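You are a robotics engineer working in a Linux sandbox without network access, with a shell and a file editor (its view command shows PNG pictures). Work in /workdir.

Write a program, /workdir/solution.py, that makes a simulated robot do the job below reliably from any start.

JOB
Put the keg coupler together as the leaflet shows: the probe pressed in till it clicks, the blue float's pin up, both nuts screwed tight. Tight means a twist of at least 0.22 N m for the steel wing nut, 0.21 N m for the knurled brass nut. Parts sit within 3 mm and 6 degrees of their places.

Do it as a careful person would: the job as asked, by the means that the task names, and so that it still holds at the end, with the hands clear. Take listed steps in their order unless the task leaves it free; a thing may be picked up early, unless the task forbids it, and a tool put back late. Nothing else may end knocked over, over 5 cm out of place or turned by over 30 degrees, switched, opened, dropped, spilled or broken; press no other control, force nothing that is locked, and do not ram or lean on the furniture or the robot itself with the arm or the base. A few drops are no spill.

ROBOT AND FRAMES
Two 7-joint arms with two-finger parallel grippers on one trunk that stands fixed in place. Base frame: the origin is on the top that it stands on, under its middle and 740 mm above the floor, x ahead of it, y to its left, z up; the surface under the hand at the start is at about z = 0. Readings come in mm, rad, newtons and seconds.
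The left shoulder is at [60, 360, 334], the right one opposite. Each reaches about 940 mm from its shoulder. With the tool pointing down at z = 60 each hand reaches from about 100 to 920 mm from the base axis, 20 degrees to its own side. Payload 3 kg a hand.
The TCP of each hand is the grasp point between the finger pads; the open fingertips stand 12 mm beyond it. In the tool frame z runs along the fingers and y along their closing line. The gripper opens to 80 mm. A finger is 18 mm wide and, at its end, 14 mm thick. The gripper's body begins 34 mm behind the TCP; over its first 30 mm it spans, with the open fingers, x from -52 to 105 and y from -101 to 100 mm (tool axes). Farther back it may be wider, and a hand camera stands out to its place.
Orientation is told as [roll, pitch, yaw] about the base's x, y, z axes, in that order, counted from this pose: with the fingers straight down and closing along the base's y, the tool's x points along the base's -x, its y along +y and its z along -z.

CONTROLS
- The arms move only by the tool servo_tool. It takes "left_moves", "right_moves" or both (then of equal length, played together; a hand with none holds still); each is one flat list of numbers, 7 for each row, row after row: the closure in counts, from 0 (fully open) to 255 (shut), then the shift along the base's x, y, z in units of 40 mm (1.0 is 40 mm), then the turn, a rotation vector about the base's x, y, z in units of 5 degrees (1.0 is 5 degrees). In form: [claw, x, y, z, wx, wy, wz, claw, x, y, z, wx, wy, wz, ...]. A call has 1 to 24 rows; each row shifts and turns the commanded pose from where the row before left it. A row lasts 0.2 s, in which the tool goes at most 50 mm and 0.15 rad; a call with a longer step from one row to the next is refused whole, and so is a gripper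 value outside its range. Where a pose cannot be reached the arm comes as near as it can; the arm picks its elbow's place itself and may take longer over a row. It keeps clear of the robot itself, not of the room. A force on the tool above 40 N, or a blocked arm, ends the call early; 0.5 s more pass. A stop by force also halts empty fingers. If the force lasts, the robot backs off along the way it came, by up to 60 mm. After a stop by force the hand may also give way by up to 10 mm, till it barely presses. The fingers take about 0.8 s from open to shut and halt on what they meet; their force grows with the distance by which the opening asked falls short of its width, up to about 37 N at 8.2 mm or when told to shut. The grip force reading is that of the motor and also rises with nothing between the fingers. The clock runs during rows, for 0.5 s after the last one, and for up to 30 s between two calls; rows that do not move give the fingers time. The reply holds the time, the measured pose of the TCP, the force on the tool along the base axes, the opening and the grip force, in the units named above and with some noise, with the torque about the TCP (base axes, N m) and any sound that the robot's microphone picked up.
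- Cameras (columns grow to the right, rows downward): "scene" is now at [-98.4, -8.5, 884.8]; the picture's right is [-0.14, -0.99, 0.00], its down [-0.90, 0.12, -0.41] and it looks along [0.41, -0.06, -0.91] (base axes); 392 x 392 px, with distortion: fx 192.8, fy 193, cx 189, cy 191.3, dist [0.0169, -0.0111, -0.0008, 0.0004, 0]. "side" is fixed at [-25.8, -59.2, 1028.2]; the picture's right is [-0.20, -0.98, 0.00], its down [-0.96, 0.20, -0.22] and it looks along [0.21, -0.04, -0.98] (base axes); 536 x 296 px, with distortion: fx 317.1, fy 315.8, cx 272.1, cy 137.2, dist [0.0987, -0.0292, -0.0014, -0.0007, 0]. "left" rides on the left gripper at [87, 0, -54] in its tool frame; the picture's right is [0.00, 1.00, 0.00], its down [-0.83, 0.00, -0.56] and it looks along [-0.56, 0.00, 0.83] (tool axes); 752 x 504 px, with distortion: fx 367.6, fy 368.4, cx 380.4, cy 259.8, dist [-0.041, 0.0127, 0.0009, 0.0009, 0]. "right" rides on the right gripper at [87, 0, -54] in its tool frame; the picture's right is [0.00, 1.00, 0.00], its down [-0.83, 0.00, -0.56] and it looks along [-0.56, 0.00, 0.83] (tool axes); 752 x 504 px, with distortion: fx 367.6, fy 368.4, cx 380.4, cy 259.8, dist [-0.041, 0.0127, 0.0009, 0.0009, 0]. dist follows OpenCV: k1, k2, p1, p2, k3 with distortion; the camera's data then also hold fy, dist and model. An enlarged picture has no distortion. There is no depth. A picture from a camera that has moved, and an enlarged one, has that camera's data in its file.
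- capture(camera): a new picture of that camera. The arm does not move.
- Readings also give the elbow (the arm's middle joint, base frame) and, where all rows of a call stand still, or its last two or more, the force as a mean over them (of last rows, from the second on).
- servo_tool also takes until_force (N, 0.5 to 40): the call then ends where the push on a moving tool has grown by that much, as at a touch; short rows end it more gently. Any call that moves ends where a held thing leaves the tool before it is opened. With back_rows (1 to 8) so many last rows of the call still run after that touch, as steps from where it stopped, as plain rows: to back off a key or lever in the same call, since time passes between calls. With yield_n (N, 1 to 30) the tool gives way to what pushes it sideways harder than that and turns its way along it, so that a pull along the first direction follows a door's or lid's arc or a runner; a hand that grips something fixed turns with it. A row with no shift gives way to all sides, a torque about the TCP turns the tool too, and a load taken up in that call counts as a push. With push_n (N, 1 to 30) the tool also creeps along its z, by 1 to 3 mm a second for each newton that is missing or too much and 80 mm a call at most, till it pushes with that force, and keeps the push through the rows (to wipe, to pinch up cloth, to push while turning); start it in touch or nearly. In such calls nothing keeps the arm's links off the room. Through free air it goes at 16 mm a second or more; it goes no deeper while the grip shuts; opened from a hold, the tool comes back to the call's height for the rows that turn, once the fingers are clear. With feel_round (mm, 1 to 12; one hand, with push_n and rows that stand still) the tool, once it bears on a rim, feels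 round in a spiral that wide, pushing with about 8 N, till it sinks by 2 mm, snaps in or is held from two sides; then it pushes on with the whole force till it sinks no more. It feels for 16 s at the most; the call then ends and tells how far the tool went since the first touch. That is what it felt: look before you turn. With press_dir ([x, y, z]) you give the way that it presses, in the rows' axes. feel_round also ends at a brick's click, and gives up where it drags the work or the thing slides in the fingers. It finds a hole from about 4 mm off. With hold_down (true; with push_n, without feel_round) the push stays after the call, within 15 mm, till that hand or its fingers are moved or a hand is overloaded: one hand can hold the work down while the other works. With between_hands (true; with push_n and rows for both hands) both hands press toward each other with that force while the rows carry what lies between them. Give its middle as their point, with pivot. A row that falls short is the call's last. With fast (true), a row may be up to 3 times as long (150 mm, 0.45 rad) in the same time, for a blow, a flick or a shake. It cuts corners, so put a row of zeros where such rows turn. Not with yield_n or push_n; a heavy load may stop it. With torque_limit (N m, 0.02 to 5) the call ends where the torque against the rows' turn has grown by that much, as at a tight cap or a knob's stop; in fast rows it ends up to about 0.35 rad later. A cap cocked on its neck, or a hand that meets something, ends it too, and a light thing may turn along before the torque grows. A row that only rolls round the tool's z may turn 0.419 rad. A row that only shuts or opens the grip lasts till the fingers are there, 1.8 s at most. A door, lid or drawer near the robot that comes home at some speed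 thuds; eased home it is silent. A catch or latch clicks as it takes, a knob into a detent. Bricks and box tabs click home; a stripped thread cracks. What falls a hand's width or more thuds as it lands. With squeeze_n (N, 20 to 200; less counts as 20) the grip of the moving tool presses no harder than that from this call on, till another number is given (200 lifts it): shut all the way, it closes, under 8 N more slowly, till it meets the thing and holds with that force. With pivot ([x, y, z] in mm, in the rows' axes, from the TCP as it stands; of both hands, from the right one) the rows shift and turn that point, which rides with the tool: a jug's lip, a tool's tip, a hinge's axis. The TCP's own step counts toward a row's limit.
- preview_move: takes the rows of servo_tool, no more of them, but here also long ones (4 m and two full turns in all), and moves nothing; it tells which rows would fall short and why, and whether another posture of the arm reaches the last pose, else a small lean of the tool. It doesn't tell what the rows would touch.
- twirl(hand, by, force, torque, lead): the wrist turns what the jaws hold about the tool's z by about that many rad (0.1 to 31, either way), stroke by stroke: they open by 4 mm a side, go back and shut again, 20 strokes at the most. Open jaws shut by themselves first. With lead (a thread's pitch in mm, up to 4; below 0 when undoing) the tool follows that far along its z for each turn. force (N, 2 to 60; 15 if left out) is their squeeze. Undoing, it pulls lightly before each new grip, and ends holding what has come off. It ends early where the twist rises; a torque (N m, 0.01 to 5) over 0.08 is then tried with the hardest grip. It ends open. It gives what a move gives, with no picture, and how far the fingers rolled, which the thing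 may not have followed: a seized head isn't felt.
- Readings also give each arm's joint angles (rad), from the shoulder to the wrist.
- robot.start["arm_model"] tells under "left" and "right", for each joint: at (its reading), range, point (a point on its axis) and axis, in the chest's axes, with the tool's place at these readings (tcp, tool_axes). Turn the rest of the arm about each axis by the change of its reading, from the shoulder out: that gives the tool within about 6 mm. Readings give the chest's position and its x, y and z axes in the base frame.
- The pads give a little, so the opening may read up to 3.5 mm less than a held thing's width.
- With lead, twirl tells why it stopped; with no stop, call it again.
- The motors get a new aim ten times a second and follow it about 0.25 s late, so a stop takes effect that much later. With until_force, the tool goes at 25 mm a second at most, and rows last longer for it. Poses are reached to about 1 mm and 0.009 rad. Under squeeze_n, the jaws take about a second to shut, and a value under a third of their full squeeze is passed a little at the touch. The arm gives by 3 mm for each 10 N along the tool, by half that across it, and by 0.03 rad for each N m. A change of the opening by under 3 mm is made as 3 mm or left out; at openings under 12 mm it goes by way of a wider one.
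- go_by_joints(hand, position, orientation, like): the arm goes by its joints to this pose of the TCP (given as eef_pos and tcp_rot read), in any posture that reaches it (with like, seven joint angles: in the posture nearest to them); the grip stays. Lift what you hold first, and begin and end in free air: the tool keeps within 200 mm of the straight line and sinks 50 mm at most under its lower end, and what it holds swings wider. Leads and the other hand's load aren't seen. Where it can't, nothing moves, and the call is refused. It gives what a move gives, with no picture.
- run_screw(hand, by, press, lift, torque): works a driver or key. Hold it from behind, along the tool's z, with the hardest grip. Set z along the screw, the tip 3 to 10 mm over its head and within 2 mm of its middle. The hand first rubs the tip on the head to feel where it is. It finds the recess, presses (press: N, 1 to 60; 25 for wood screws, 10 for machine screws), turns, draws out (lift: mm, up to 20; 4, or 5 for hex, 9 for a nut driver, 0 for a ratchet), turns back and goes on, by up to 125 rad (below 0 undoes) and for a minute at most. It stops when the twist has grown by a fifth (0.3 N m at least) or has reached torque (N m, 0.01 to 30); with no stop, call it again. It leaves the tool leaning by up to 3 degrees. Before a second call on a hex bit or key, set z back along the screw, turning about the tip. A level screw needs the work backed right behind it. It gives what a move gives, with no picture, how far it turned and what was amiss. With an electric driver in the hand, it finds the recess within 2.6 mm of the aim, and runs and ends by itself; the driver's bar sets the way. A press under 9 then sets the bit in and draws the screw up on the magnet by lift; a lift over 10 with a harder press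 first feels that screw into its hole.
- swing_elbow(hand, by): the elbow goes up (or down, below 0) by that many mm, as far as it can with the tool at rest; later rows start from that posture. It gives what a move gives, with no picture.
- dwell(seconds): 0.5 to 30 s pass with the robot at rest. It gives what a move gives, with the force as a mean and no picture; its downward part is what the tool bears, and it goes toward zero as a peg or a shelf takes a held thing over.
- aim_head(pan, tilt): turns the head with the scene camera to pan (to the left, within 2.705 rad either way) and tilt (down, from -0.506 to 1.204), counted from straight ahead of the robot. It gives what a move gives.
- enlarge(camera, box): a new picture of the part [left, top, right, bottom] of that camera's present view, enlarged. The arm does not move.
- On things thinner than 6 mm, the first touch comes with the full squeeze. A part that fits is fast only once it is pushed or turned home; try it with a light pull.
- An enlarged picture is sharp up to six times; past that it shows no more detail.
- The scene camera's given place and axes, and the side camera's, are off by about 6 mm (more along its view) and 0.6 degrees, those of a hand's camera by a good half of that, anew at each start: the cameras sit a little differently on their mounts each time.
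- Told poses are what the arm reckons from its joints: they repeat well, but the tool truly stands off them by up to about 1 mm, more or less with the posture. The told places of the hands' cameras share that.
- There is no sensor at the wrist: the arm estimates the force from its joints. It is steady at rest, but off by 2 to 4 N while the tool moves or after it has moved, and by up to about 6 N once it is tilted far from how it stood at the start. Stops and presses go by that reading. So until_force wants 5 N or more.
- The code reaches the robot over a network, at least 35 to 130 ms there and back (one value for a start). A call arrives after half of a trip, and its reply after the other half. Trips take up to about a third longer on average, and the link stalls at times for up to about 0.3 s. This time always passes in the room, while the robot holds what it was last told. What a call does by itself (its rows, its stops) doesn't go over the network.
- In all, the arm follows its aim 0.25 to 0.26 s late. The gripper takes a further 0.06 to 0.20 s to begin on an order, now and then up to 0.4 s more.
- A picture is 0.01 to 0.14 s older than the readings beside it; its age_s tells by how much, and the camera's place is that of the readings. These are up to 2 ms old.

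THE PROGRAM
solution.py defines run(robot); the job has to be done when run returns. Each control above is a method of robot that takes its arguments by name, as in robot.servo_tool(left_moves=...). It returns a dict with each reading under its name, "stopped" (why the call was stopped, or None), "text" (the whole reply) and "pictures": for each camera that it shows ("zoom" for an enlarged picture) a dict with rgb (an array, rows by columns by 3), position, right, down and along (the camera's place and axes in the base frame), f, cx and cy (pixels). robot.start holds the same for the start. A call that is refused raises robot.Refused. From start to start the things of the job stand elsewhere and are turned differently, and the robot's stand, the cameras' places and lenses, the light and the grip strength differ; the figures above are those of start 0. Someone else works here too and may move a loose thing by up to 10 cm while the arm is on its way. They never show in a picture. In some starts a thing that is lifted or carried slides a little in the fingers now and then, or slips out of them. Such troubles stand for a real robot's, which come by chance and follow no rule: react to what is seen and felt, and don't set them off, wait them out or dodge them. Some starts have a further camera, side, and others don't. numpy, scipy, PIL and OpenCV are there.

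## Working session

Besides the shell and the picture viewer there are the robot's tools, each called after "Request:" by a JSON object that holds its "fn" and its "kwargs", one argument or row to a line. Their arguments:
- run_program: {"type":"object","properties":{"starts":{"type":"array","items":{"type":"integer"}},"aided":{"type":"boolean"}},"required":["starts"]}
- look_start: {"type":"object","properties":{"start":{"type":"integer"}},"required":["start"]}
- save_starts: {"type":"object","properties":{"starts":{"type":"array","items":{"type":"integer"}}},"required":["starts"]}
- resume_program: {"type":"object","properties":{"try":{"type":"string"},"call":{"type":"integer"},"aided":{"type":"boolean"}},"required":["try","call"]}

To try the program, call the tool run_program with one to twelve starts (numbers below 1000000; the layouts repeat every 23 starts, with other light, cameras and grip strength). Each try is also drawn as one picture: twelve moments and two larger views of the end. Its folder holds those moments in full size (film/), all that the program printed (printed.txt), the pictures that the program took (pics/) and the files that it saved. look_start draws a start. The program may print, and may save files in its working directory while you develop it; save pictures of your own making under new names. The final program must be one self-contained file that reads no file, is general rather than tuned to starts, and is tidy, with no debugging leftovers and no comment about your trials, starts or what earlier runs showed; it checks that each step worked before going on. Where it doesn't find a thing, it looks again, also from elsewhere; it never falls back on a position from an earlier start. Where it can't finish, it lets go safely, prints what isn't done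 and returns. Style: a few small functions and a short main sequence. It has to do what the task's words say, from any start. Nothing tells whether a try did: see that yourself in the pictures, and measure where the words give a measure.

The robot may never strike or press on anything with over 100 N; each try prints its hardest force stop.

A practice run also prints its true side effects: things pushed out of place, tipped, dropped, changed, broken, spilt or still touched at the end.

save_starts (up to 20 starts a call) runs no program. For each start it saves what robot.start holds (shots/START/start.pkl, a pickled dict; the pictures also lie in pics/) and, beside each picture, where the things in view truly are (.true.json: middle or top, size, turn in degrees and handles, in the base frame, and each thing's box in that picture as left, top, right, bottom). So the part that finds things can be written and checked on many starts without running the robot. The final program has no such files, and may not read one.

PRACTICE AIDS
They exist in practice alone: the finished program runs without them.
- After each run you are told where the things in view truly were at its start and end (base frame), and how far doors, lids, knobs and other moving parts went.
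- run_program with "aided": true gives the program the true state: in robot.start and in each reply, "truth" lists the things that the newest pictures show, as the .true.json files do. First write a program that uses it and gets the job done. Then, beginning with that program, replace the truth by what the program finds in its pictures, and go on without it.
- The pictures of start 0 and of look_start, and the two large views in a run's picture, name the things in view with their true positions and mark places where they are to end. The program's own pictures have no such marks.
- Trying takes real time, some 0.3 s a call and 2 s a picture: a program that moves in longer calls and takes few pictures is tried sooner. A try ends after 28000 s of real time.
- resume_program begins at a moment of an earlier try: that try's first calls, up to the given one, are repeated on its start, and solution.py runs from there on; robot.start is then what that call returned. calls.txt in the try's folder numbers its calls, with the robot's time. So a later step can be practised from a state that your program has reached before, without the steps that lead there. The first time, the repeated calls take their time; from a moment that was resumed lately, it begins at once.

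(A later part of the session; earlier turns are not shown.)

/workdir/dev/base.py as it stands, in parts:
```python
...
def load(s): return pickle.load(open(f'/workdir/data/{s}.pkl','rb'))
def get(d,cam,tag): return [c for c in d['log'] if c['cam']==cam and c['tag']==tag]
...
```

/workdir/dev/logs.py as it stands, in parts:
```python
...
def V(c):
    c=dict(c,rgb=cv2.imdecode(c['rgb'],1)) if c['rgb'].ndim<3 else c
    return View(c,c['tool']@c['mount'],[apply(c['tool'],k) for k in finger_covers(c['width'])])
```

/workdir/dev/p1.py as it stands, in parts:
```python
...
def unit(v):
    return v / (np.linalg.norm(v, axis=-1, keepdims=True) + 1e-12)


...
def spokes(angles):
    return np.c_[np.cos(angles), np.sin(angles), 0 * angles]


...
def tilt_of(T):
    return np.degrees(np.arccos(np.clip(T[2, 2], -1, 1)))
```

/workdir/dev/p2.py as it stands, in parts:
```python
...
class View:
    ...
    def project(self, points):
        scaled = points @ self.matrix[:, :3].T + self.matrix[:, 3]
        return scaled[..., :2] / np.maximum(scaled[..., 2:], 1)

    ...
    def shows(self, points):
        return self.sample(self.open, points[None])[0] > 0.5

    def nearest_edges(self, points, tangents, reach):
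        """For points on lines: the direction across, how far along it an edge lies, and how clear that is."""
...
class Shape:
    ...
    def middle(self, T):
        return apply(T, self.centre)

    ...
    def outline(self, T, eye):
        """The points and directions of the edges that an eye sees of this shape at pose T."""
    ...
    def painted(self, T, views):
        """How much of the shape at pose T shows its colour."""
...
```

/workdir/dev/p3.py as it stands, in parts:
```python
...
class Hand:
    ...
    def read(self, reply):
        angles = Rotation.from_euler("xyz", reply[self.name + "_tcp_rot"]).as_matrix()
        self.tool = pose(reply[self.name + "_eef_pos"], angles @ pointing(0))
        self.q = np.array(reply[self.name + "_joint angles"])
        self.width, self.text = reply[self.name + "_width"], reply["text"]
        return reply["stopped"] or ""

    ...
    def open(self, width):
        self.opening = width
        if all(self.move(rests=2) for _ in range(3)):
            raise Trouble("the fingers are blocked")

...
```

```bash
cd /workdir/runs; ls | tail -30; d=$(ls -d 034_start16*); grep -n "" $d/notes.txt | grep -v "hardest" | sed -n '/c2[6-9][0-9]\]/,$p' | cut -c1-230 | head -120
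```

```text
027_start4
028_start1
029_start1
030_start0
030_start1
030_start10
030_start11
030_start12
030_start13
030_start2
030_start3
030_start6
030_start7
030_start8
030_start9
031_start8
032_start8
033_start8
034_start1
034_start11
034_start14
034_start15
034_start16
034_start17
034_start18
034_start19
034_start20
034_start21
034_start22
034_start3
67:[54 c261] take loc WING_NUT [164.3 137.6   0.2][0. 0. 1.] d[-1.7  0.2 -0.4] v2 0.5 p0.82 err[-0.7 -0.4 -1.1] tilt0
68:[54 c267] EVENT move<take<mount stopped in row 3 (right hand): the held thing left the tool; the commanded pose is now the measured one
69:[54 c267] TROUBLE stopped in row 3 (right hand): the held thing left the tool; the commanded pose is now the measured one
70:[54 c267] RETRY mount WING_NUT t 451.6
71:[59 c283] find_part loc WING_NUT [198.   73.8  -0.3][0. 0. 1.] d[1.  0.9 0. ] v1 0.38 p0.89 err[ 0.  -0.2 -1.6] tilt180
72:[59 c283] find_part loc WING_NUT [199.   74.2  20.5][ 0. -0. -1.] d[ 2.   1.3 -0. ] v1 0.45 p0.87 err[1.  0.2 1.7] tilt180
73:[59 c283] find_part loc WING_NUT [186.4  73.8  14.6][0.92 0.39 0.01] d[-2.5  4.2 -0.2] v1 0.18 p0.69 err[-3.5  3.2  4.7] tilt180
74:[60 c284] find_part loc VALVE [ 297.3 -240.9    0.3][0. 0. 1.] d[ 0.2  0.3 -0. ] v1 0.8 p0.88 err[-0.7  0.1  0.3] tilt0
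75:[60 c284] find_part loc VALVE [ 295.9 -246.    20. ][ 0.  0. -1.] d[-1.1 -4.8 -0. ] v1 0.28 p0.86 err[-2.1 -5.  -0. ] tilt0
76:[60 c284] find_part loc VALVE [ 292.1 -258.2    3.5][0.26 0.86 0.43] d[-2.3 -8.4  1.3] v1 0.33 p0.86 err[-3.3 -8.6 -2.1] tilt0
77:[61 c285] find_part loc BRASS_TAIL [ 211.3 -296.    21.6][0. 0. 1.] d[ 0.5 -0.6 -0. ] v1 0.51 p0.50 err[-0.7  0.   1.3] tilt0
78:[61 c285] find_part loc BRASS_TAIL [ 212.8 -291.4   10.8][-0.5  -0.85 -0.18] d[ -7.3 -11.9  -0.3] v1 0.16 p0.45 err[ -8.6 -11.2 -31.7] tilt0
79:[61 c285] find_part loc BRASS_TAIL [ 212.6 -294.    37.5][ 0.  0. -1.] d[ 1.8  1.3 -0. ] v1 0.25 p0.44 err[  0.6   2.  -20.3] tilt0
80:[62 c286] find_part loc BRASS_NUT [434.8 -39.4   2.3][0. 0. 1.] d[-0.5  0.4 -0.1] v1 0.65 p0.68 err[-2.2  0.6  2. ] tilt0
81:[62 c286] find_part loc BRASS_NUT [435.4 -39.   19.5][ 0. -0. -1.] d[0.1 0.8 0. ] v1 0.45 p0.73 err[-1.6  1.  -0.2] tilt0
82:[62 c286] find_part loc BRASS_NUT [427.1 -44.4  15.9][ 0.95  0.31 -0.01] d[ 1.1 -1.7  0.3] v1 0.2 p0.66 err[-0.6 -1.4  5.8] tilt0
83:[62 c286] plan take R 27.99 [200.5  77.8  17.6][-0.29 -0.71 -0.64] w 37.0 t 0.0
84:[63 c294] take loc WING_NUT [197.2  74.7  20.5][ 0. -0. -1.] d[-1.8  0.5 -0. ] v1 0.4 p0.87 err[-0.8  0.7  1.7] tilt180
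85:[64 c301] grip WING_NUT R [ 4.3 -0.1  1.1][-0.77  0.01  0.63] d[-0.3 -0.4 -0.4] bias -0.77 w 29.1 [0.43, 0.45] err[ 0.1 -0.   1.8] tilt179
86:[64 c301] plan lay R 71.61 [441.  185.6  28.2][-0.09 -0.54 -0.84] w 43.1 t 0
87:[69 c322] find_part loc WING_NUT [ 367.8 -124.8    8.5][0. 0. 1.] d[-1.4  2.7 -0. ] v1 0.14 p0.95 err[ -56.2 -305.8    2.2] tilt90
88:[69 c322] find_part loc WING_NUT [ 368.9 -125.2   28.5][ 0. -0. -1.] d[-0.2  2.3 -0. ] v1 0.12 p0.95 err[ -55.1 -306.2    4.7] tilt90
89:[69 c322] find_part loc WING_NUT [ 363.  -138.    22.1][-0.01  1.    0.05] d[-6.2 -1.7 -0.3] v1 0.19 p0.87 err[ -61.1 -310.2    7.6] tilt90
90:[70 c323] find_part loc WING_NUT [287.5  10.3   8.3][0. 0. 1.] d[2.9 0.9 0. ] v1 0.12 p0.95 err[-136.5 -170.7    2.1] tilt90
91:[70 c323] find_part loc WING_NUT [285.5  14.1  28.5][ 0. -0. -1.] d[0.9 4.8 0. ] v1 0.12 p0.95 err[-138.5 -166.9    4.8] tilt90
92:[70 c323] find_part loc WING_NUT [271.3   4.4  22.6][1.   0.01 0.01] d[-4.6 -4.8 -0.1] v1 0.16 p0.61 err[-144.  -176.4    7.7] tilt90
93:[71 c324] find_part loc WING_NUT [ 281.9 -125.1    7.6][0. 0. 1.] d[ 2.8 -1.9  0. ] v1 0.14 p0.91 err[-142.1 -306.1    1.4] tilt90
94:[71 c324] find_part loc WING_NUT [ 279.3 -123.4   28.5][ 0.  0. -1.] d[ 0.2 -0.1  0. ] v1 0.1 p0.90 err[-144.7 -304.4    4.8] tilt90
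95:[71 c324] find_part loc WING_NUT [ 267.9 -123.2   21.6][1.   0.   0.03] d[-2.4 -0.  -1. ] v1 0.17 p0.85 err[-147.3 -304.2    6.8] tilt90
96:[72 c325] find_part loc WING_NUT [ 371.9 -122.6   28.9][ 0. -0. -1.] d[-0.4  2.   0. ] v1 0.12 p0.89 err[ -52.1 -303.6    5.2] tilt90
97:[72 c325] find_part loc WING_NUT [ 364.2 -123.1    8. ][0. 0. 1.] d[-8.1  1.5 -0. ] v1 0.13 p0.95 err[ -59.8 -304.1    1.7] tilt90
98:[72 c325] find_part loc WING_NUT [ 363.2 -137.8   21.9][-0.02  1.    0.06] d[-9.3 -4.5 -0.5] v1 0.19 p0.87 err[ -61.  -310.1    7.4] tilt90
99:[73 c326] find_part loc WING_NUT [ 283.3 -124.    28.2][ 0.  0. -1.] d[ 2.1 -0.1  0. ] v1 0.12 p0.93 err[-140.7 -305.     4.4] tilt90
100:[73 c326] find_part loc WING_NUT [ 279.5 -123.4    8. ][0. 0. 1.] d[-1.7  0.5  0. ] v1 0.13 p0.86 err[-144.5 -304.4    1.8] tilt90
101:[73 c326] find_part loc WING_NUT [ 268.  -123.3   21.8][1.   0.01 0.03] d[-4.5  0.6 -0.8] v1 0.18 p0.85 err[-147.2 -304.3    7.1] tilt90
102:[74 c327] find_part loc WING_NUT [286.2  14.2  28.2][-0.  0. -1.] d[ 3.5  3.5 -0. ] v1 0.12 p0.95 err[-137.8 -166.8    4.5] tilt90
103:[74 c327] find_part loc WING_NUT [287.7  15.3   8. ][0. 0. 1.] d[ 5.   4.6 -0. ] v1 0.12 p0.90 err[-136.3 -165.7    1.7] tilt90
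104:[74 c327] find_part loc WING_NUT [271.8   3.5  21.8][ 1.   -0.    0.05] d[-2.1 -7.2 -0.7] v1 0.17 p0.61 err[-143.5 -177.5    7.2] tilt90
105:[75 c328] find_part loc WING_NUT [ -50.4 -287.3   16.2][ 0.2  -0.98  0.06] d[ 0.4 -0.1  0.3] v1 0.29 p0.96 err[-472.7 -476.8    1.8] tilt90
106:[75 c328] find_part loc WING_NUT [ -50.9 -300.1    0. ][0. 0. 1.] d[-1.9 -4.4  0. ] v1 0.17 p0.96 err[-474.9 -481.1   -6.2] tilt90
107:[75 c328] find_part loc WING_NUT [ -58.6 -303.2   20.5][-0.  0. -1.] d[-9.6 -7.5  0. ] v1 0.14 p0.95 err[-482.6 -484.2   -3.2] tilt90
108:[75 c328] find_part loc WING_NUT [ -42.9 -302.2   15.7][-0.2   0.98 -0.05] d[4.4 2.  0.4] v1 0.29 p0.88 err[-468.6 -474.7    0.2] tilt90
109:[76 c329] find_part loc WING_NUT [ -39.4 -285.1   14.6][ 0.19 -0.98  0.07] d[ 1.9  0.  -0.2] v1 0.31 p0.96 err[-461.7 -474.7    0.1] tilt90
110:[76 c329] find_part loc WING_NUT [ -30.8 -297.1   -0. ][0. 0. 1.] d[ 8.8 -3.4 -0. ] v1 0.18 p0.96 err[-454.8 -478.1   -6.3] tilt90
111:[76 c329] find_part loc WING_NUT [ -30.4 -296.9   20.5][ 0.  0. -1.] d[ 9.1 -3.2  0. ] v1 0.17 p0.96 err[-454.4 -477.9   -3.2] tilt90
112:[76 c329] find_part loc WING_NUT [ -39.3 -301.5   15.7][-0.2   0.98 -0.06] d[-1.4  0.8  0.3] v1 0.27 p0.87 err[-465.  -473.9    0.1] tilt90
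113:[77 c330] find_part loc WING_NUT [-43.3 284.1  15.6][0.2  0.98 0.05] d[ 4.  -0.4  0.2] v1 0.3 p0.96 err[-465.6  111.7    1. ] tilt90
114:[77 c330] find_part loc WING_NUT [-53.4 301.7   0. ][0. 0. 1.] d[-7.8  8.6  0. ] v1 0.12 p0.97 err[-477.4  120.7   -6.2] tilt90
115:[77 c330] find_part loc WING_NUT [-54.  301.9  20.5][ 0.  0. -1.] d[-8.4  8.8  0. ] v1 0.13 p0.96 err[-478.   120.9   -3.2] tilt90
116:[77 c330] find_part loc WING_NUT [-42.1 284.   14. ][0.2  0.98 0.05] d[ 5.2 -0.6 -0.4] v1 0.3 p0.96 err[-464.4  111.6   -0.6] tilt90
117:[78 c331] find_part loc WING_NUT [302.3 -57.    8.3][0. 0. 1.] d[-2.9  0.7  0. ] v1 0.17 p0.84 err[-121.7 -238.     2. ] tilt90
118:[78 c331] find_part loc WING_NUT [302.8 -56.9  28.5][ 0. -0. -1.] d[-2.3  0.8  0. ] v1 0.16 p0.85 err[-121.2 -237.9    4.8] tilt90
119:[78 c331] find_part loc WING_NUT [305.1 -55.2  23.3][0.95 0.3  0.01] d[8.2 5.1 0.5] v1 0.19 p0.83 err[-110.6 -233.5    8.3] tilt90
120:[79 c332] find_part loc WING_NUT [351.7  -4.6   8.1][0. 0. 1.] d[0. 0. 0.] v1 0.0 p0.00 err[ -72.3 -185.6    1.8] tilt90
121:[79 c332] find_part loc WING_NUT [351.7  -4.6  28.5][ 0.  0. -1.] d[0. 0. 0.] v1 0.0 p0.00 err[ -72.3 -185.6    4.8] tilt90
122:[79 c332] find_part loc WING_NUT [360.5  -4.6  22.8][-1.  0. -0.] d[0. 0. 0.] v1 0.0 p0.00 err[ -72.3 -185.6    7.8] tilt90
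123:[80 c333] find_part loc WING_NUT [358.5  15.5   7.7][0. 0. 1.] d[0. 0. 0.] v1 0.0 p0.00 err[ -65.5 -165.5    1.4] tilt90
124:[80 c333] find_part loc WING_NUT [358.5  15.5  28.5][ 0.  0. -1.] d[0. 0. 0.] v1 0.0 p0.00 err[ -65.5 -165.5    4.8] tilt90
125:[80 c333] find_part loc WING_NUT [367.3  15.5  22.8][-1.  0. -0.] d[0. 0. 0.] v1 0.0 p0.00 err[ -65.5 -165.5    7.8] tilt90
126:[81 c334] find_part loc VALVE [ 297.3 -240.5    0. ][0. 0. 1.] d[ 0.4  0.2 -0. ] v1 0.75 p0.83 err[-0.7  0.5  0. ] tilt0
127:[81 c334] find_part loc VALVE [ 301.5 -241.7   20. ][ 0.  0. -1.] d[ 4.6 -1.  -0. ] v1 0.28 p0.79 err[ 3.5 -0.7 -0. ] tilt0
128:[81 c334] find_part loc VALVE [ 310.  -255.1    3.1][-0.55  0.72  0.43] d[ 7.6 -7.2  0.8] v1 0.33 p0.76 err[ 6.5 -6.9 -2.7] tilt0
129:[82 c335] find_part loc BRASS_TAIL [ 211.  -295.5   21.6][0. 0. 1.] d[0.4 0.9 0. ] v1 0.54 p0.66 err[-1.   0.5  1.4] tilt0
130:[82 c335] find_part loc BRASS_TAIL [ 222.9 -324.9   10.7][-0.41  0.9  -0.17] d[  4.6 -11.8  -0.2] v1 0.11 p0.27 err[  3.3 -12.1 -31.6] tilt0
131:[82 c335] find_part loc BRASS_TAIL [ 210.9 -294.5   37.5][ 0.  0. -1.] d[ 0.2  1.9 -0. ] v1 0.39 p0.57 err[ -1.1   1.5 -20.3] tilt0
132:[83 c336] find_part loc BRASS_NUT [434.7 -39.6   2.2][0. 0. 1.] d[-0.8  0.5 -0. ] v1 0.53 p0.59 err[-2.3  0.4  1.9] tilt0
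133:[83 c336] find_part loc BRASS_NUT [435.7 -38.8  19.5][ 0. -0. -1.] d[ 0.3  1.3 -0. ] v1 0.38 p0.69 err[-1.3  1.2 -0.3] tilt0
134:[83 c336] find_part loc BRASS_NUT [439.6 -36.4  15.3][-0.86 -0.51  0.03] d[-4.3 -1.3  0.2] v1 0.22 p0.68 err[-5.8 -1.4  5.7] tilt0
135:[86 c341] find_part loc WING_NUT [ -61.2 -303.5    0. ][0. 0. 1.] d[4.3 4.4 0. ] v1 0.14 p0.95 err[-485.2 -484.5   -6.2] tilt90
136:[86 c341] find_part loc WING_NUT [ -58.8 -302.7   20.5][-0.  0. -1.] d[6.7 5.3 0. ] v1 0.13 p0.95 err[-482.8 -483.7   -3.2] tilt90
137:[86 c341] find_part loc WING_NUT [ -64.3 -293.6   15.3][ 0.59 -0.81 -0.01] d[6.3 7.2 0.4] v1 0.15 p0.96 err[-483.2 -481.7    0.2] tilt90
138:[87 c342] find_part loc WING_NUT [-71.9 307.8   0.1][0. 0. 1.] d[-4.2  2.1 -0. ] v1 0.09 p0.85 err[-495.9  126.8   -6.2] tilt90
139:[87 c342] find_part loc WING_NUT [-58.7 302.5  20.5][ 0.  0. -1.] d[ 8.9 -3.1 -0. ] v1 0.1 p0.96 err[-482.7  121.5   -3.3] tilt90
140:[87 c342] find_part loc WING_NUT [-68.5 290.5  14.5][0.39 0.92 0.03] d[ 2.5 -7.  -0.1] v1 0.13 p0.88 err[-489.1  117.6   -0.2] tilt90
141:[88 c343] find_part loc WING_NUT [ -11.8 -294.1    0.1][0. 0. 1.] d[ 3.   2.5 -0. ] v1 0.14 p0.96 err[-435.8 -475.1   -6.2] tilt90
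142:[88 c343] find_part loc WING_NUT [  -5.6 -292.    20.5][ 0. -0. -1.] d[ 9.2  4.7 -0. ] v1 0.13 p0.96 err[-429.6 -473.    -3.3] tilt90
143:[88 c343] find_part loc WING_NUT [ -20.4 -296.7   15.3][-0.21  0.98 -0.03] d[-7.4  8.5  0.2] v1 0.14 p0.83 err[-446.2 -469.1    0. ] tilt90
144:[89 c344] find_part loc WING_NUT [ -59.2 -302.5   20.2][-0.  0. -1.] d[ 5.   4.1 -0. ] v1 0.13 p0.96 err[-483.2 -483.5   -3.6] tilt90
145:[89 c344] find_part loc WING_NUT [ -61.6 -304.5   -0. ][0. 0. 1.] d[ 2.7  2.1 -0. ] v1 0.13 p0.95 err[-485.6 -485.5   -6.3] tilt90
146:[89 c344] find_part loc WING_NUT [ -65.  -289.9   14.3][ 0.39 -0.92  0.03] d[ 2.7  8.7 -0.2] v1 0.19 p0.92 err[-485.6 -478.9   -0.4] tilt90
147:[90 c345] find_part loc WING_NUT [-56.3 301.1  20.4][-0. -0. -1.] d[0.9 0.4 0. ] v1 0.12 p0.96 err[-480.3  120.1   -3.3] tilt90
148:[90 c345] find_part loc WING_NUT [-59.  302.4   0. ][0. 0. 1.] d[-1.8  1.7  0. ] v1 0.12 p0.96 err[-483.   121.4   -6.2] tilt90
149:[90 c345] find_part loc WING_NUT [-56.  285.2  14.9][ 0.4   0.91 -0.  ] d[ 4.7 -7.5  0.1] v1 0.14 p0.94 err[-476.4  112.2   -0.1] tilt90
150:[91 c346] find_part loc WING_NUT [-121.8   -1.    20.6][ 0. -0. -1.] d[-0.5  3.  -0. ] v1 0.12 p0.90 err[-545.8 -182.    -3.1] tilt90
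151:[91 c346] find_part loc WING_NUT [-124.8    1.1   -0. ][0. 0. 1.] d[-3.4  5.1 -0. ] v1 0.11 p0.89 err[-548.8 -179.9   -6.3] tilt90
152:[91 c346] find_part loc WING_NUT [-127.5  -11.3   14.9][ 1.    0.07 -0.  ] d[ 2.6 -6.7  0. ] v1 0.13 p0.89 err[-542.7 -191.7   -0.1] tilt90
153:[92 c347] find_part loc WING_NUT [ -75.1 -460.    15.1][-0.65  0.76 -0.05] d[ 1.4 -1.5 -0. ] v1 0.13 p0.81 err[-504.7 -634.4   -0.4] tilt90
154:[92 c347] find_part loc WING_NUT [ -77.9 -445.7   -0. ][0. 0. 1.] d[ 4.2  6.2 -0. ] v1 0.09 p0.70 err[-501.9 -626.7   -6.3] tilt90
155:[92 c347] find_part loc WING_NUT [ -82.3 -459.9   20.5][-0.  0. -1.] d[-0.2 -8.  -0. ] v1 0.08 p0.90 err[-506.3 -640.9   -3.3] tilt90
156:[92 c347] find_part loc WING_NUT [ -84.  -466.9   15.2][-0.67  0.74 -0.02] d[-7.8 -8.5  0.2] v1 0.13 p0.78 err[-513.9 -641.4    0.1] tilt90
157:[93 c348] find_part loc WING_NUT [ -59.  -287.2   14. ][ 0.4  -0.92  0.02] d[4.5 4.4 0.1] v1 0.2 p0.86 err[-479.5 -476.2   -0.8] tilt90
158:[93 c348] find_part loc WING_NUT [ -61.3 -303.9   -0. ][0. 0. 1.] d[-1.3 -4.3 -0. ] v1 0.14 p0.95 err[-485.3 -484.9   -6.3] tilt90
159:[93 c348] find_part loc WING_NUT [ -58.6 -302.2   20.5][ 0. -0. -1.] d[ 1.4 -2.6  0. ] v1 0.14 p0.95 err[-482.6 -483.2   -3.2] tilt90
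160:[93 c348] find_part loc WING_NUT [ -55.1 -285.9   14. ][ 0.38 -0.92  0.04] d[ 8.2  5.6 -0.5] v1 0.23 p0.85 err[-475.7 -475.    -0.6] tilt90
161:[94 c349] find_part loc WING_NUT [-66.5 290.   14.9][ 0.48  0.88 -0.03] d[0.2 0.7 0.1] v1 0.13 p0.91 err[-486.3  116.7   -0.3] tilt90
162:[94 c349] find_part loc WING_NUT [-59.  302.5  -0. ][0. 0. 1.] d[ 3.5  5.6 -0. ] v1 0.12 p0.96 err[-483.   121.5   -6.3] tilt90
163:[94 c349] find_part loc WING_NUT [-56.4 301.4  20.5][-0. -0. -1.] d[6.1 4.5 0. ] v1 0.12 p0.96 err[-480.4  120.4   -3.2] tilt90
164:[94 c349] find_part loc WING_NUT [-56.4 287.   14. ][0.31 0.95 0.03] d[ 8.9 -1.6 -0.6] v1 0.13 p0.96 err[-477.6  114.3   -0.8] tilt90
165:[95 c350] find_part loc WING_NUT [ 276.5 -119.7   -0. ][0. 0. 1.] d[-2.6  3.  -0. ] v1 0.16 p0.59 err[-147.5 -300.7   -6.3] tilt90
166:[95 c350] find_part loc WING_NUT [ 276.  -120.1   28.5][ 0.  0. -1.] d[-3.1  2.7 -0. ] v1 0.13 p0.59 err[-148.  -301.1    4.7] tilt90
167:[95 c350] find_part loc WING_NUT [ 269.8 -119.8   22.1][1.   0.   0.08] d[-0.6  3.  -0. ] v1 0.4 p0.92 err[-145.5 -300.8    7.8] tilt90
168:[96 c351] find_part loc WING_NUT [ 280.4 -103.1    0. ][0. 0. 1.] d[ 1.6 -1.   0. ] v1 0.12 p0.64 err[-143.6 -284.1   -6.2] tilt90
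169:[96 c351] find_part loc WING_NUT [ 283.4 -104.2   28.5][-0.  0. -1.] d[ 4.6 -2.1  0. ] v1 0.09 p0.48 err[-140.6 -285.2    4.8] tilt90
170:[96 c351] find_part loc WING_NUT [ 288.  -107.4   23. ][-1.    0.03 -0.03] d[ 0.5 -5.  -0.1] v1 0.18 p0.68 err[-144.7 -288.1    7.8] tilt90
171:[97 c352] find_part loc WING_NUT [284.7 -52.6   0.1][0. 0. 1.] d[5.5 3.5 0. ] v1 0.11 p0.29 err[-139.3 -233.6   -6.2] tilt90
172:[97 c352] find_part loc WING_NUT [279.5 -55.5  28.5][ 0.  0. -1.] d[ 0.3  0.6 -0. ] v1 0.09 p0.52 err[-144.5 -236.5    4.7] tilt90
173:[97 c352] find_part loc WING_NUT [270.3 -63.   22.4][ 0.98 -0.22  0.01] d[-0.4 -8.8 -0.3] v1 0.14 p0.52 err[-145.2 -245.9    7.5] tilt90
174:[100 c357] find_part loc WING_NUT [ 286.  -129.3    8.1][0. 0. 1.] d[ 3.6 -2.4  0. ] v1 0.12 p0.74 err[-138.  -310.3    1.9] tilt90
175:[100 c357] find_part loc WING_NUT [ 282.6 -126.6   28.5][ 0.  0. -1.] d[ 0.2  0.2 -0. ] v1 0.13 p0.89 err[-141.4 -307.6    4.7] tilt90
176:[100 c357] find_part loc WING_NUT [ 273.9 -119.6   25.3][ 1.   -0.   -0.07] d[0.2 7.3 1.9] v1 0.3 p0.80 err[-141.4 -300.6    9.7] tilt90
177:[101 c358] find_part loc WING_NUT [290.1   9.2   8.3][0. 0. 1.] d[-0.3 -0.2  0. ] v1 0.13 p0.80 err[-133.9 -171.8    2. ] tilt90
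178:[101 c358] find_part loc WING_NUT [290.5  16.6  28.5][-0.  0. -1.] d[0.1 7.2 0. ] v1 0.14 p0.92 err[-133.5 -164.4    4.8] tilt90
179:[101 c358] find_part loc WING_NUT [276.2   9.7  26.5][ 1.    0.   -0.07] d[-5.4  0.2  3.1] v1 0.29 p0.60 err[-139.1 -171.3   10.9] tilt90
180:[102 c359] find_part loc WING_NUT [371.7  -1.    7.7][0. 0. 1.] d[-2.5  0.1  0. ] v1 0.17 p0.92 err[ -52.3 -182.     1.5] tilt90
181:[102 c359] find_part loc WING_NUT [373.4  -4.2  28.5][-0. -0. -1.] d[-0.9 -3.2  0. ] v1 0.16 p0.92 err[ -50.6 -185.2    4.8] tilt90
182:[102 c359] find_part loc WING_NUT [357.3  -7.8  22.3][ 0.98 -0.19  0.  ] d[-8.3 -8.5 -0.5] v1 0.26 p0.92 err[ -58.1 -190.5    7.3] tilt90
183:[103 c360] find_part loc WING_NUT [ 282.7 -124.1   28.4][ 0.  0. -1.] d[-0.1  0.  -0. ] v1 0.14 p0.90 err[-141.3 -305.1    4.6] tilt90
184:[103 c360] find_part loc WING_NUT [ 287.8 -125.5    8. ][0. 0. 1.] d[ 5.  -1.4  0. ] v1 0.14 p0.89 err[-136.2 -306.5    1.8] tilt90
185:[103 c360] find_part loc WING_NUT [ 273.9 -115.2   25. ][ 1.   -0.   -0.07] d[-0.2  8.9  1.6] v1 0.3 p0.63 err[-141.4 -296.2    9.4] tilt90
186:[104 c361] find_part loc WING_NUT [438.4 172.7  20.4][ 0.  0. -1.] d[-0.8  3.4 -0. ] v1 0.13 p0.68 err[14.4 -8.3 -3.3] tilt90
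```

```bash
cd /workdir/dev; cat sim.py show.py logs.py e_plan.py par x_res.py ed.py
```

```text
# offline stand-in robot for planning tests
exec(open('/workdir/dev/base.py').read()); exec(open('/workdir/dev/p4.py').read())
PO=pickle.load(open('/workdir/data/poses.pkl','rb'))
class FakeRobot:
    def __init__(s,k):
        import os
        s.start=pickle.load(open(f'/workdir/shots/{k}/start.pkl','rb'))
def bench(s):
    b=Bench(FakeRobot(s)); pl=pickle.load(open(f'/workdir/data/places{s}.pkl','rb')); tr=load(s)['truth']
    t=tr['leaflet']
    b.places={COUPLER:pl['coupler'],POST:pl['post'],LEAFLET:pose([*t['centre'][:2],0],turn(UP,t['yaw']+90)),HOLDERS[0]:pl['h0'],HOLDERS[1]:pl['h1']}
    for p,n in zip(PARTS,['steel probe','blue check float','black seal','steel hose tail','steel wing nut','red gas valve','brass hose tail','knurled brass nut']):
        t=tr[n]; T=PO.get((s,n),pl.get(n))
        if T is None or abs(T[2,2])>0.95:
            T=pose(t['centre'],turn(UP,t['yaw']+90*(p is WING_NUT))@turn([1,0,0],180*(t['tilt']>120)))@pose(-(10 if p is WING_NUT else p.length/2)*UP)
        b.places[p]=T
    return b
# show.py run idx...  : montage of logged pictures with noted poses
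exec(open('/workdir/dev/logs.py').read())
log=pickle.load(open(sorted(glob.glob('/workdir/runs/%s'%sys.argv[1])+glob.glob('/workdir/runs/%s_*'%sys.argv[1]))[0]+'/log.pkl','rb'))['log']; raw='r' in sys.argv
ims=[]
for i in [int(a) for a in sys.argv[2:] if a!='r']:
    c=log[i]; best={}
    for n,T,sh,who in c.get('fits',[]):
        if n not in best or sh>=best[n][1] or who=='sits': best[n]=(T,sh)
    ims.append(draw(V(c),[(eval(n),T) for n,(T,_) in best.items() if not raw],1.3,text=str(i)))
mont(ims,min(len(ims),3 if len(ims)<=9 else 4),(600 if len(ims)<=6 else 500) if len(ims)<=9 else 420)
exec(open('/workdir/dev/base.py').read())
import glob
class Refused(Exception): pass
def runlog(r): return pickle.load(open(sorted(glob.glob('/workdir/runs/%s*'%r))[0]+'/log.pkl','rb'))
def V(c):
    c=dict(c,rgb=cv2.imdecode(c['rgb'],1)) if c['rgb'].ndim<3 else c
    return View(c,c['tool']@c['mount'],[apply(c['tool'],k) for k in finger_covers(c['width'])])
exec(open('/workdir/dev/sim.py').read())
for s in map(int,sys.argv[1:]):
    b=bench(s); out=[]; t=time.time()
    b.places[BORE]=b.places[COUPLER]; b.places[PORT]=b.places[COUPLER]@pose([0,-60,0])
    for h in b.hands:
        h.q=PARKED; h.tool=h.chain.forward(PARKED[None])[0][0]
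    first=dict(b.places)
    for p in PARTS:
        c,h,w,q=b.plan_to_take(p); n=p.name.split()[-1]; S=SEATS[p]; seat=shifted(b.places[S.socket],S.height*UP)
        if c>9 and p is not PROBE:
            keep=b.places; b.places=dict(first); n+='(early %.0f)'%b.plan_to_take(p)[0]; b.places=keep
        if h is None: out.append(n+' NONE')
        else:
            G=np.linalg.inv(w.tools[-1])@turned(b.places[p],w.turn,apply(w.tools[-1],p.depth*UP))
            lean=np.degrees(np.arctan2(G[0,2],-G[2,2]))
            gap=hand_gaps(w.tools,w.width,b.things(p)).min()
            del b.places[p]; h.part,h.grip,h.width=p,G,w.thickness-1
            c2,h2,w2,_=b.plan([h],b.ways_to_put(h,seat))
            put='put %.0f'%c2
            if h2 is None:
                c2,h2,w2,_=b.plan([h],b.ways_to_lay(h)); put='LAY %.0f'%c2
                if h2: put+=' t%d'%tilt_of(w2.tools[-1]@G)
            h.part=None
            if c>7 or c2>9 or p is PROBE: out.append('%s %.0f %s h%d l%d s%d w%d g%d %s'%(n,c,h.name[0],np.linalg.inv(G)[2,3],lean,w.turn,w.width-w.thickness,gap,put))
        b.places[p]=shifted(b.places[S.socket],(S.home or S.height)*UP)
    print(s,round(time.time()-t),' | '.join(out),flush=True)
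#!/bin/bash
export OMP_NUM_THREADS=1; (python3 $1 0 2 4 6 8 10 12 14 16 18 20 22 > /tmp/a.txt 2>&1 &  python3 $1 1 3 5 7 9 11 13 15 17 19 21 > /tmp/b.txt 2>&1; wait); sort -n -s /tmp/a.txt /tmp/b.txt
@wrap(Job,'__init__')
def w(f,b,robot):
    f(b,robot); restore(b,RESUME[0])
@wrap(Job,'attempt')
def w(f,b,step,*parts):
    if RESUME[1]:
        if (step.__name__,*[NAMES[p] for p in parts])!=RESUME[1]: return True
        RESUME[1]=None
    return f(b,step,*parts)
def sub(f,*pairs):
    f='/workdir/dev/'+f; s=open(f).read()
    for a,b in pairs:
        assert s.count(a)==1,(f,a,s.count(a))
        s=s.replace(a,b)
    open(f,'w').write(s)
def between(f,a,b,new):
    f='/workdir/dev/'+f; s=open(f).read(); i=s.index(a); j=s.index(b,i) if b else len(s)
    open(f,'w').write(s[:i]+new+s[j:])
```

```bash
cd /workdir/runs; grep -v "hardest" 034_start16/notes.txt | sed -n '186,400p' | awk '!/find_part/ || ($0 ~ /v1 0\.[3-9]/)' | cut -c1-200 | head -40; cd ../dev; OMP_NUM_THREADS=1 python3 show.py 034_start16 62 63 64 65 66 67 r
```

```text
[106 c363] find_part loc WING_NUT [427.4 188.6  12.1][-0.12 -0.99  0.05] d[ 0.4 -0.1  0.2] v1 0.35 p0.79 err[ 2.3 -1.1 -2.5] tilt90
[106 c363] find_part loc WING_NUT [426.3 190.4  16. ][-0.1  -0.99 -0.02] d[-0.5  1.7  1. ] v1 0.35 p0.80 err[1.4 0.7 0.9] tilt90
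[108 c365] find_part loc WING_NUT [273.   -4.3  23.1][ 1.    0.   -0.06] d[-2.3 -2.  -0.1] v1 0.41 p0.83 err[-142.2 -185.3    7.5] tilt90
[111 c368] find_part loc WING_NUT [292.  -56.9  22.4][ 1.   -0.   -0.02] d[-0.2  8.8 -0.6] v1 0.35 p0.84 err[-123.3 -237.9    7.2] tilt90
[115 c374] find_part loc WING_NUT [ 296.9 -118.8   22.4][ 0.01 -1.   -0.02] d[ 8.5 -6.6 -0.5] v1 0.32 p0.90 err[-127.1 -308.6    7.3] tilt90
[116 c375] find_part loc WING_NUT [427.1 191.   13.5][-0.12 -0.99 -0.  ] d[ 2.3 -4.  -1.3] v1 0.36 p0.71 err[ 2.   1.3 -1.5] tilt90
[117 c376] find_part loc WING_NUT [427.  190.9  13.7][-0.12 -0.99 -0.  ] d[ 2.9 -3.1 -1.1] v1 0.36 p0.71 err[ 2.   1.3 -1.3] tilt90
[118 c377] find_part loc WING_NUT [ 297.2 -135.5   22.5][-0.01  1.    0.01] d[ 8.  -5.8 -0.2] v1 0.31 p0.90 err[-126.8 -307.8    7.7] tilt90
[119 c378] find_part loc WING_NUT [386.9   7.5  23.3][-1.   -0.01 -0.05] d[ 2.1 -7.5  0. ] v1 0.3 p0.92 err[ -45.8 -173.6    7.8] tilt90
[120 c379] find_part loc WING_NUT [427.  191.1  13. ][-0.11 -0.99 -0.  ] d[ 4.4  0.6 -2. ] v1 0.38 p0.71 err[ 2.   1.4 -2. ] tilt90
[120 c379] find_part loc WING_NUT [426.9 191.   13.5][-0.11 -0.99 -0.  ] d[ 4.3  0.6 -1.3] v1 0.38 p0.71 err[ 1.9  1.3 -1.5] tilt90
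[121 c380] find_part loc WING_NUT [ 289.2 -135.5   18.3][-0.    1.    0.01] d[ 0.2  0.2 -0.4] v1 0.32 p0.90 err[-134.9 -307.8    3.4] tilt90
[121 c380] find_part loc WING_NUT [ 297.6 -135.6   23. ][-0.    1.    0.01] d[8.6 0.2 0.2] v1 0.31 p0.89 err[-126.5 -307.8    8.1] tilt90
[124 c383] find_part loc WING_NUT [352.2 -24.3  22.3][-1.    0.01  0.03] d[-6.7  8.7 -0.3] v1 0.34 p0.89 err[ -80.5 -205.3    7.5] tilt90
[125 c384] plan take None inf
[125 c384] TROUBLE there is no room for a hand
[125 c384] RETRY mount WING_NUT t 817.7
[125 c386] plan take None inf
[125 c386] TROUBLE there is no room for a hand
[125 c386] RETRY mount WING_NUT t 902.2
[125 c388] plan take None inf
[125 c388] TROUBLE there is no room for a hand
[125 c388] RETRY mount WING_NUT t 904.9
[125 c390] plan take None inf
[125 c390] TROUBLE there is no room for a hand
[125 c390] RETRY mount WING_NUT t 907.5
[125 c392] plan take None inf
[125 c392] TROUBLE there is no room for a hand
[125 c392] RETRY mount WING_NUT t 910.1
[125 c394] plan take None inf
[125 c394] TROUBLE there is no room for a hand
[125 c394] RETRY mount WING_NUT t 912.7
[125 c396] plan take None inf
[125 c396] TROUBLE there is no room for a hand
[125 c396] RETRY mount WING_NUT t 915.4
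[125 c398] plan take None inf
[125 c398] TROUBLE there is no room for a hand
[125 c398] RETRY mount WING_NUT t 918.1
[125 c400] plan take None inf
[125 c400] TROUBLE there is no room for a hand
```

View /tmp/m.png

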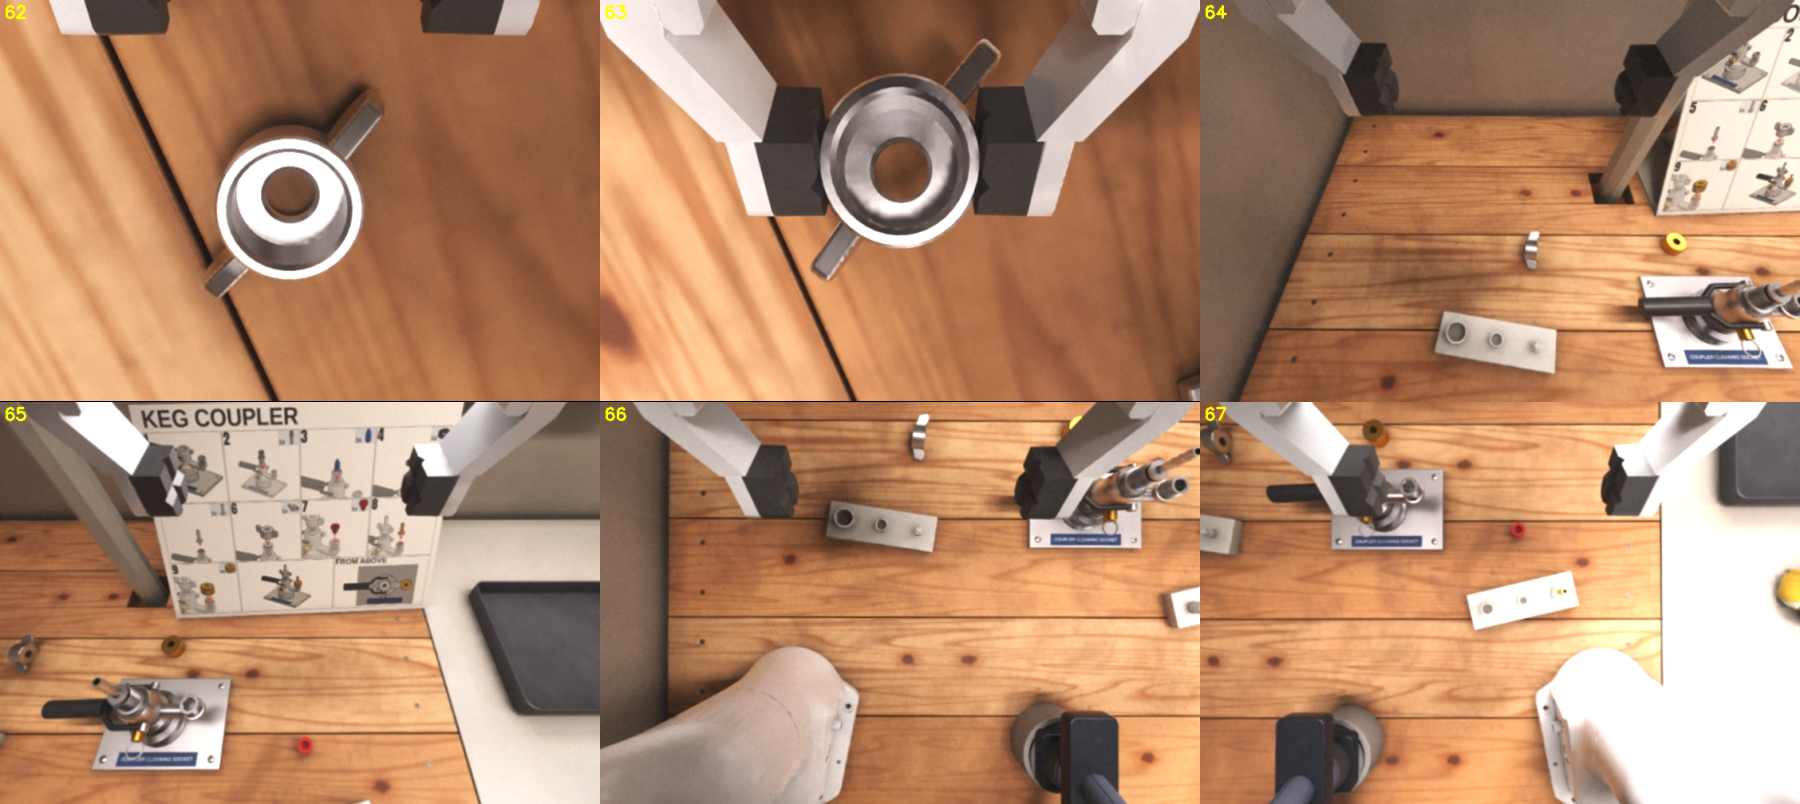

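```bash
cd /workdir/dev; cat base.py; cat > e_bal.py <<'E'
exec(open('/workdir/dev/logs.py').read())
KEY=dict(zip(['PROBE','FLOAT','SEAL','STEEL_TAIL','WING_NUT','VALVE','BRASS_TAIL','BRASS_NUT'],['probe','float','seal','steel hose','wing','valve','brass hose','brass nut']))
rows=[]
for d in sorted(glob.glob('/workdir/runs/034_*')):
    L=pickle.load(open(d+'/log.pkl','rb'))['log']
    for i,c in enumerate(L):
        F=[f for f in c.get('fits',[]) if f[3] in('find_part','take')]
        if not F or not c['truth']: continue
        v=V(c)
        for n,T,sc,who in F:
            p=eval(n); t=[t for t in c['truth'] if KEY[n] in t['name'] and 'centre' in t]
            err=np.linalg.norm((p.middle(T)-t[0]['centre'])[:2]) if t else 999
            good=err<6 and abs(tilt_of(T)-t[0]['tilt'])<20
            if not good and err<25: continue
            pts,tg=p.outline(T,v.eye); s=v.shows(pts)
            if s.sum()<12: continue
            pts,tg=pts[s],tg[s]
            nr,off,cl=v.nearest_edges(pts,tg,0.1)
            tt=unit(v.project(pts+tg/10)-v.project(pts))
            W=(tt@spokes(np.arange(8)*np.pi/8)[:,:2].T)**2
            sh=(cl@W)/(W.sum(0)+5); pa=p.painted(T,[v])**.5
            rows.append((n,good,who,cl.sum()/(len(cl)+10)*pa,sh.min()*pa,d[-7:],i,int(tilt_of(T))))
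for n in KEY:
    for g in (1,0):
        R=[r for r in rows if r[0]==n and r[1]==g]
        if not R: continue
        a=np.sort([r[3] for r in R]); b=np.sort([r[4] for r in R])
        k=slice(0,7) if g else slice(-7,None)
        print(n,'true ' if g else 'false',len(R),'old',a[k].round(2),'new',b[k].round(2),'med',np.median(a).round(2),np.median(b).round(2))
print([r for r in rows if r[1] and r[4]<0.3])
E
OMP_NUM_THREADS=1 python3 e_bal.py
```

```text
import pickle,time,sys,numpy as np
sys.path.insert(0,'/workdir/dev')
from mont import mont
exec(''.join(open('/workdir/dev/'+f).read() for f in ('p1.py','p2.py','p2b.py','p3.py')))
np.set_printoptions(precision=2,suppress=True,linewidth=200)
def told(c):
    return pose(c['position'],Rotation.from_matrix(np.stack([c['right'],c['down'],c['along']],1)).as_matrix())
def load(s): return pickle.load(open(f'/workdir/data/{s}.pkl','rb'))
def get(d,cam,tag): return [c for c in d['log'] if c['cam']==cam and c['tag']==tag]
def draw(view,items,gain=1.0,scale=1,rot=True,text=None):
    im=np.clip((np.exp(view.logs)-20)[...,::-1]*gain,0,255).astype(np.uint8).copy()
    if scale!=1: im=cv2.resize(im,None,fx=scale,fy=scale,interpolation=cv2.INTER_CUBIC)
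    for k,(sh,T) in enumerate(items):
        for u,v in (view.project(sh.outline(T,view.eye)[0])+0.5)*scale-0.5:
            cv2.circle(im,(int(u*16),int(v*16)),14,[(0,255,0),(255,0,255),(255,255,0),(0,255,255)][k%4],-1,cv2.LINE_AA,4)
    if rot: im=im[::-1,::-1].copy()
    if text: cv2.putText(im,text,(5,22),0,0.7,(0,255,255),2)
    return im

FING=pickle.load(open('/workdir/data/fing.pkl','rb'))[1]
def view_of(s,c): return View(c,c['tool']@np.linalg.inv(FING[s,c['cam']])@CAMERA_MOUNT,[apply(c['tool'],k) for k in finger_covers(c['width'])])
PROBE true  47 old [0.32 0.45 0.48 0.49 0.5  0.5  0.51] new [0.27 0.44 0.45 0.45 0.48 0.48 0.48] med 0.56 0.53
PROBE false 139 old [0.26 0.27 0.27 0.27 0.27 0.31 0.32] new [0.22 0.23 0.23 0.24 0.25 0.29 0.31] med 0.15 0.09
FLOAT true  37 old [0.25 0.34 0.39 0.4  0.42 0.43 0.44] new [0.1  0.14 0.19 0.27 0.28 0.29 0.3 ] med 0.53 0.35
FLOAT false 32 old [0.27 0.27 0.28 0.28 0.29 0.3  0.3 ] new [0.2  0.21 0.21 0.22 0.22 0.22 0.23] med 0.25 0.14
SEAL true  41 old [0.35 0.35 0.36 0.37 0.37 0.38 0.38] new [0.26 0.29 0.3  0.3  0.3  0.31 0.31] med 0.42 0.36
SEAL false 2 old [0.   0.01] new [0.   0.01] med 0.01 0.0
STEEL_TAIL true  37 old [0.32 0.44 0.45 0.45 0.45 0.46 0.47] new [0.19 0.37 0.37 0.38 0.38 0.4  0.4 ] med 0.55 0.49
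STEEL_TAIL false 3 old [0.24 0.29 0.33] new [0.11 0.27 0.28] med 0.29 0.27
WING_NUT true  44 old [0.34 0.35 0.35 0.36 0.38 0.38 0.4 ] new [0.34 0.34 0.34 0.35 0.36 0.36 0.37] med 0.5 0.49
WING_NUT false 215 old [0.31 0.32 0.34 0.34 0.35 0.39 0.41] new [0.18 0.18 0.2  0.21 0.21 0.22 0.25] med 0.14 0.1
VALVE true  47 old [0.2  0.21 0.45 0.46 0.53 0.53 0.53] new [0.17 0.18 0.43 0.43 0.47 0.48 0.51] med 0.71 0.66
VALVE false 8 old [0.01 0.01 0.01 0.01 0.01 0.02 0.02] new [0.01 0.01 0.01 0.01 0.01 0.01 0.01] med 0.01 0.01
BRASS_TAIL true  42 old [0.26 0.29 0.32 0.35 0.38 0.38 0.38] new [0.21 0.22 0.23 0.24 0.25 0.27 0.29] med 0.49 0.43
BRASS_NUT true  57 old [0.2  0.22 0.22 0.22 0.22 0.22 0.22] new [0.17 0.2  0.21 0.21 0.21 0.21 0.21] med 0.51 0.49
BRASS_NUT false 106 old [0.16 0.16 0.17 0.18 0.22 0.23 0.24] new [0.13 0.13 0.14 0.14 0.15 0.16 0.16] med 0.07 0.04
[('FLOAT', np.True_, 'take', np.float64(0.4324313377594385), np.float64(0.29262903745116936), '_start1', 32, 0), ('SEAL', np.True_, 'take', np.float64(0.37101632004498014), np.float64(0.2630298651989859), '_start1', 39, 0), ('FLOAT', np.True_, 'find_part', np.float64(0.4197431409498303), np.float64(0.2833161945904566), 'start11', 12, 89), ('BRASS_TAIL', np.True_, 'take', np.float64(0.3511355622755189), np.float64(0.25292599900116436), 'start11', 82, 0), ('BRASS_TAIL', np.True_, 'take', np.float64(0.25677073375286635), np.float64(0.21037774890732744), 'start11', 83, 0), ('FLOAT', np.True_, 'take', np.float64(0.24841536427705596), np.float64(0.10374178483662132), 'start15', 29, 0), ('STEEL_TAIL', np.True_, 'take', np.float64(0.3212473312203766), np.float64(0.18928702418529422), 'start15', 45, 0), ('FLOAT', np.True_, 'take', np.float64(0.4499167411725627), np.float64(0.27398402975793906), 'start16', 28, 0), ('FLOAT', np.True_,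 'take', np.float64(0.3402053793103863), np.float64(0.14223086454675954), 'start17', 32, 0), ('SEAL', np.True_, 'take', np.float64(0.3960061374598839), np.float64(0.2971751129909924), 'start17', 40, 0), ('BRASS_TAIL', np.True_, 'take', np.float64(0.381594868943072), np.float64(0.2319956636966149), 'start17', 74, 0), ('SEAL', np.True_, 'take', np.float64(0.34517194256574235), np.float64(0.2935860334445277), 'start18', 104, 0), ('BRASS_TAIL', np.True_, 'take', np.float64(0.3229129827511116), np.float64(0.23791121866726225), 'start18', 161, 0), ('BRASS_TAIL', np.True_, 'take', np.float64(0.2938274360227101), np.float64(0.22483812299147599), 'start18', 162, 0), ('VALVE', np.True_, 'find_part', np.float64(0.19787888146340488), np.float64(0.17984904857264986), 'start19', 80, 65), ('VALVE', np.True_, 'find_part', np.float64(0.20509040871375983), np.float64(0.16840969105873965), 'start19', 81, 65), ('BRASS_TAIL', np.True_, 'take', np.float64(0.4147129282493401), np.float64(0.26907958588918834), 'start19', 94, 0), ('BRASS_NUT', np.True_, 'find_part', np.float64(0.23273108195652242), np.float64(0.2307659993430171), 'start19', 121, 0), ('BRASS_NUT', np.True_, 'find_part', np.float64(0.23733801807019397), np.float64(0.23501478537876344), 'start19', 124, 0), ('BRASS_NUT', np.True_, 'find_part', np.float64(0.21557086923255075), np.float64(0.2028538872673432), 'start20', 15, 0), ('BRASS_NUT', np.True_, 'find_part', np.float64(0.22780765912590117), np.float64(0.21742130287796335), 'start20', 18, 0), ('BRASS_NUT', np.True_, 'find_part', np.float64(0.2214763602028685), np.float64(0.20878966425083295), 'start20', 21, 0), ('BRASS_NUT', np.True_, 'find_part', np.float64(0.22099117862143566), np.float64(0.20953078117017113), 'start20', 22, 0), ('FLOAT', np.True_, 'take', np.float64(0.4021076277831768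), np.float64(0.18816426229862473), 'start20', 44, 0), ('BRASS_TAIL', np.True_, 'take', np.float64(0.396765142331683), np.float64(0.292416395275992), 'start20', 93, 0), ('BRASS_NUT', np.True_, 'take', np.float64(0.19984750852167593), np.float64(0.17431949348092482), 'start20', 101, 0), ('BRASS_NUT', np.True_, 'find_part', np.float64(0.2166313396596048), np.float64(0.2087996509868865), 'start20', 106, 0), ('BRASS_NUT', np.True_, 'find_part', np.float64(0.22104218749081742), np.float64(0.2142702752026678), 'start20', 109, 0), ('BRASS_NUT', np.True_, 'find_part', np.float64(0.21585703445268717), np.float64(0.2079367524931488), 'start20', 112, 0), ('PROBE', np.True_, 'find_part', np.float64(0.31926553592573953), np.float64(0.2651816251277399), 'start21', 51, 88)]
```

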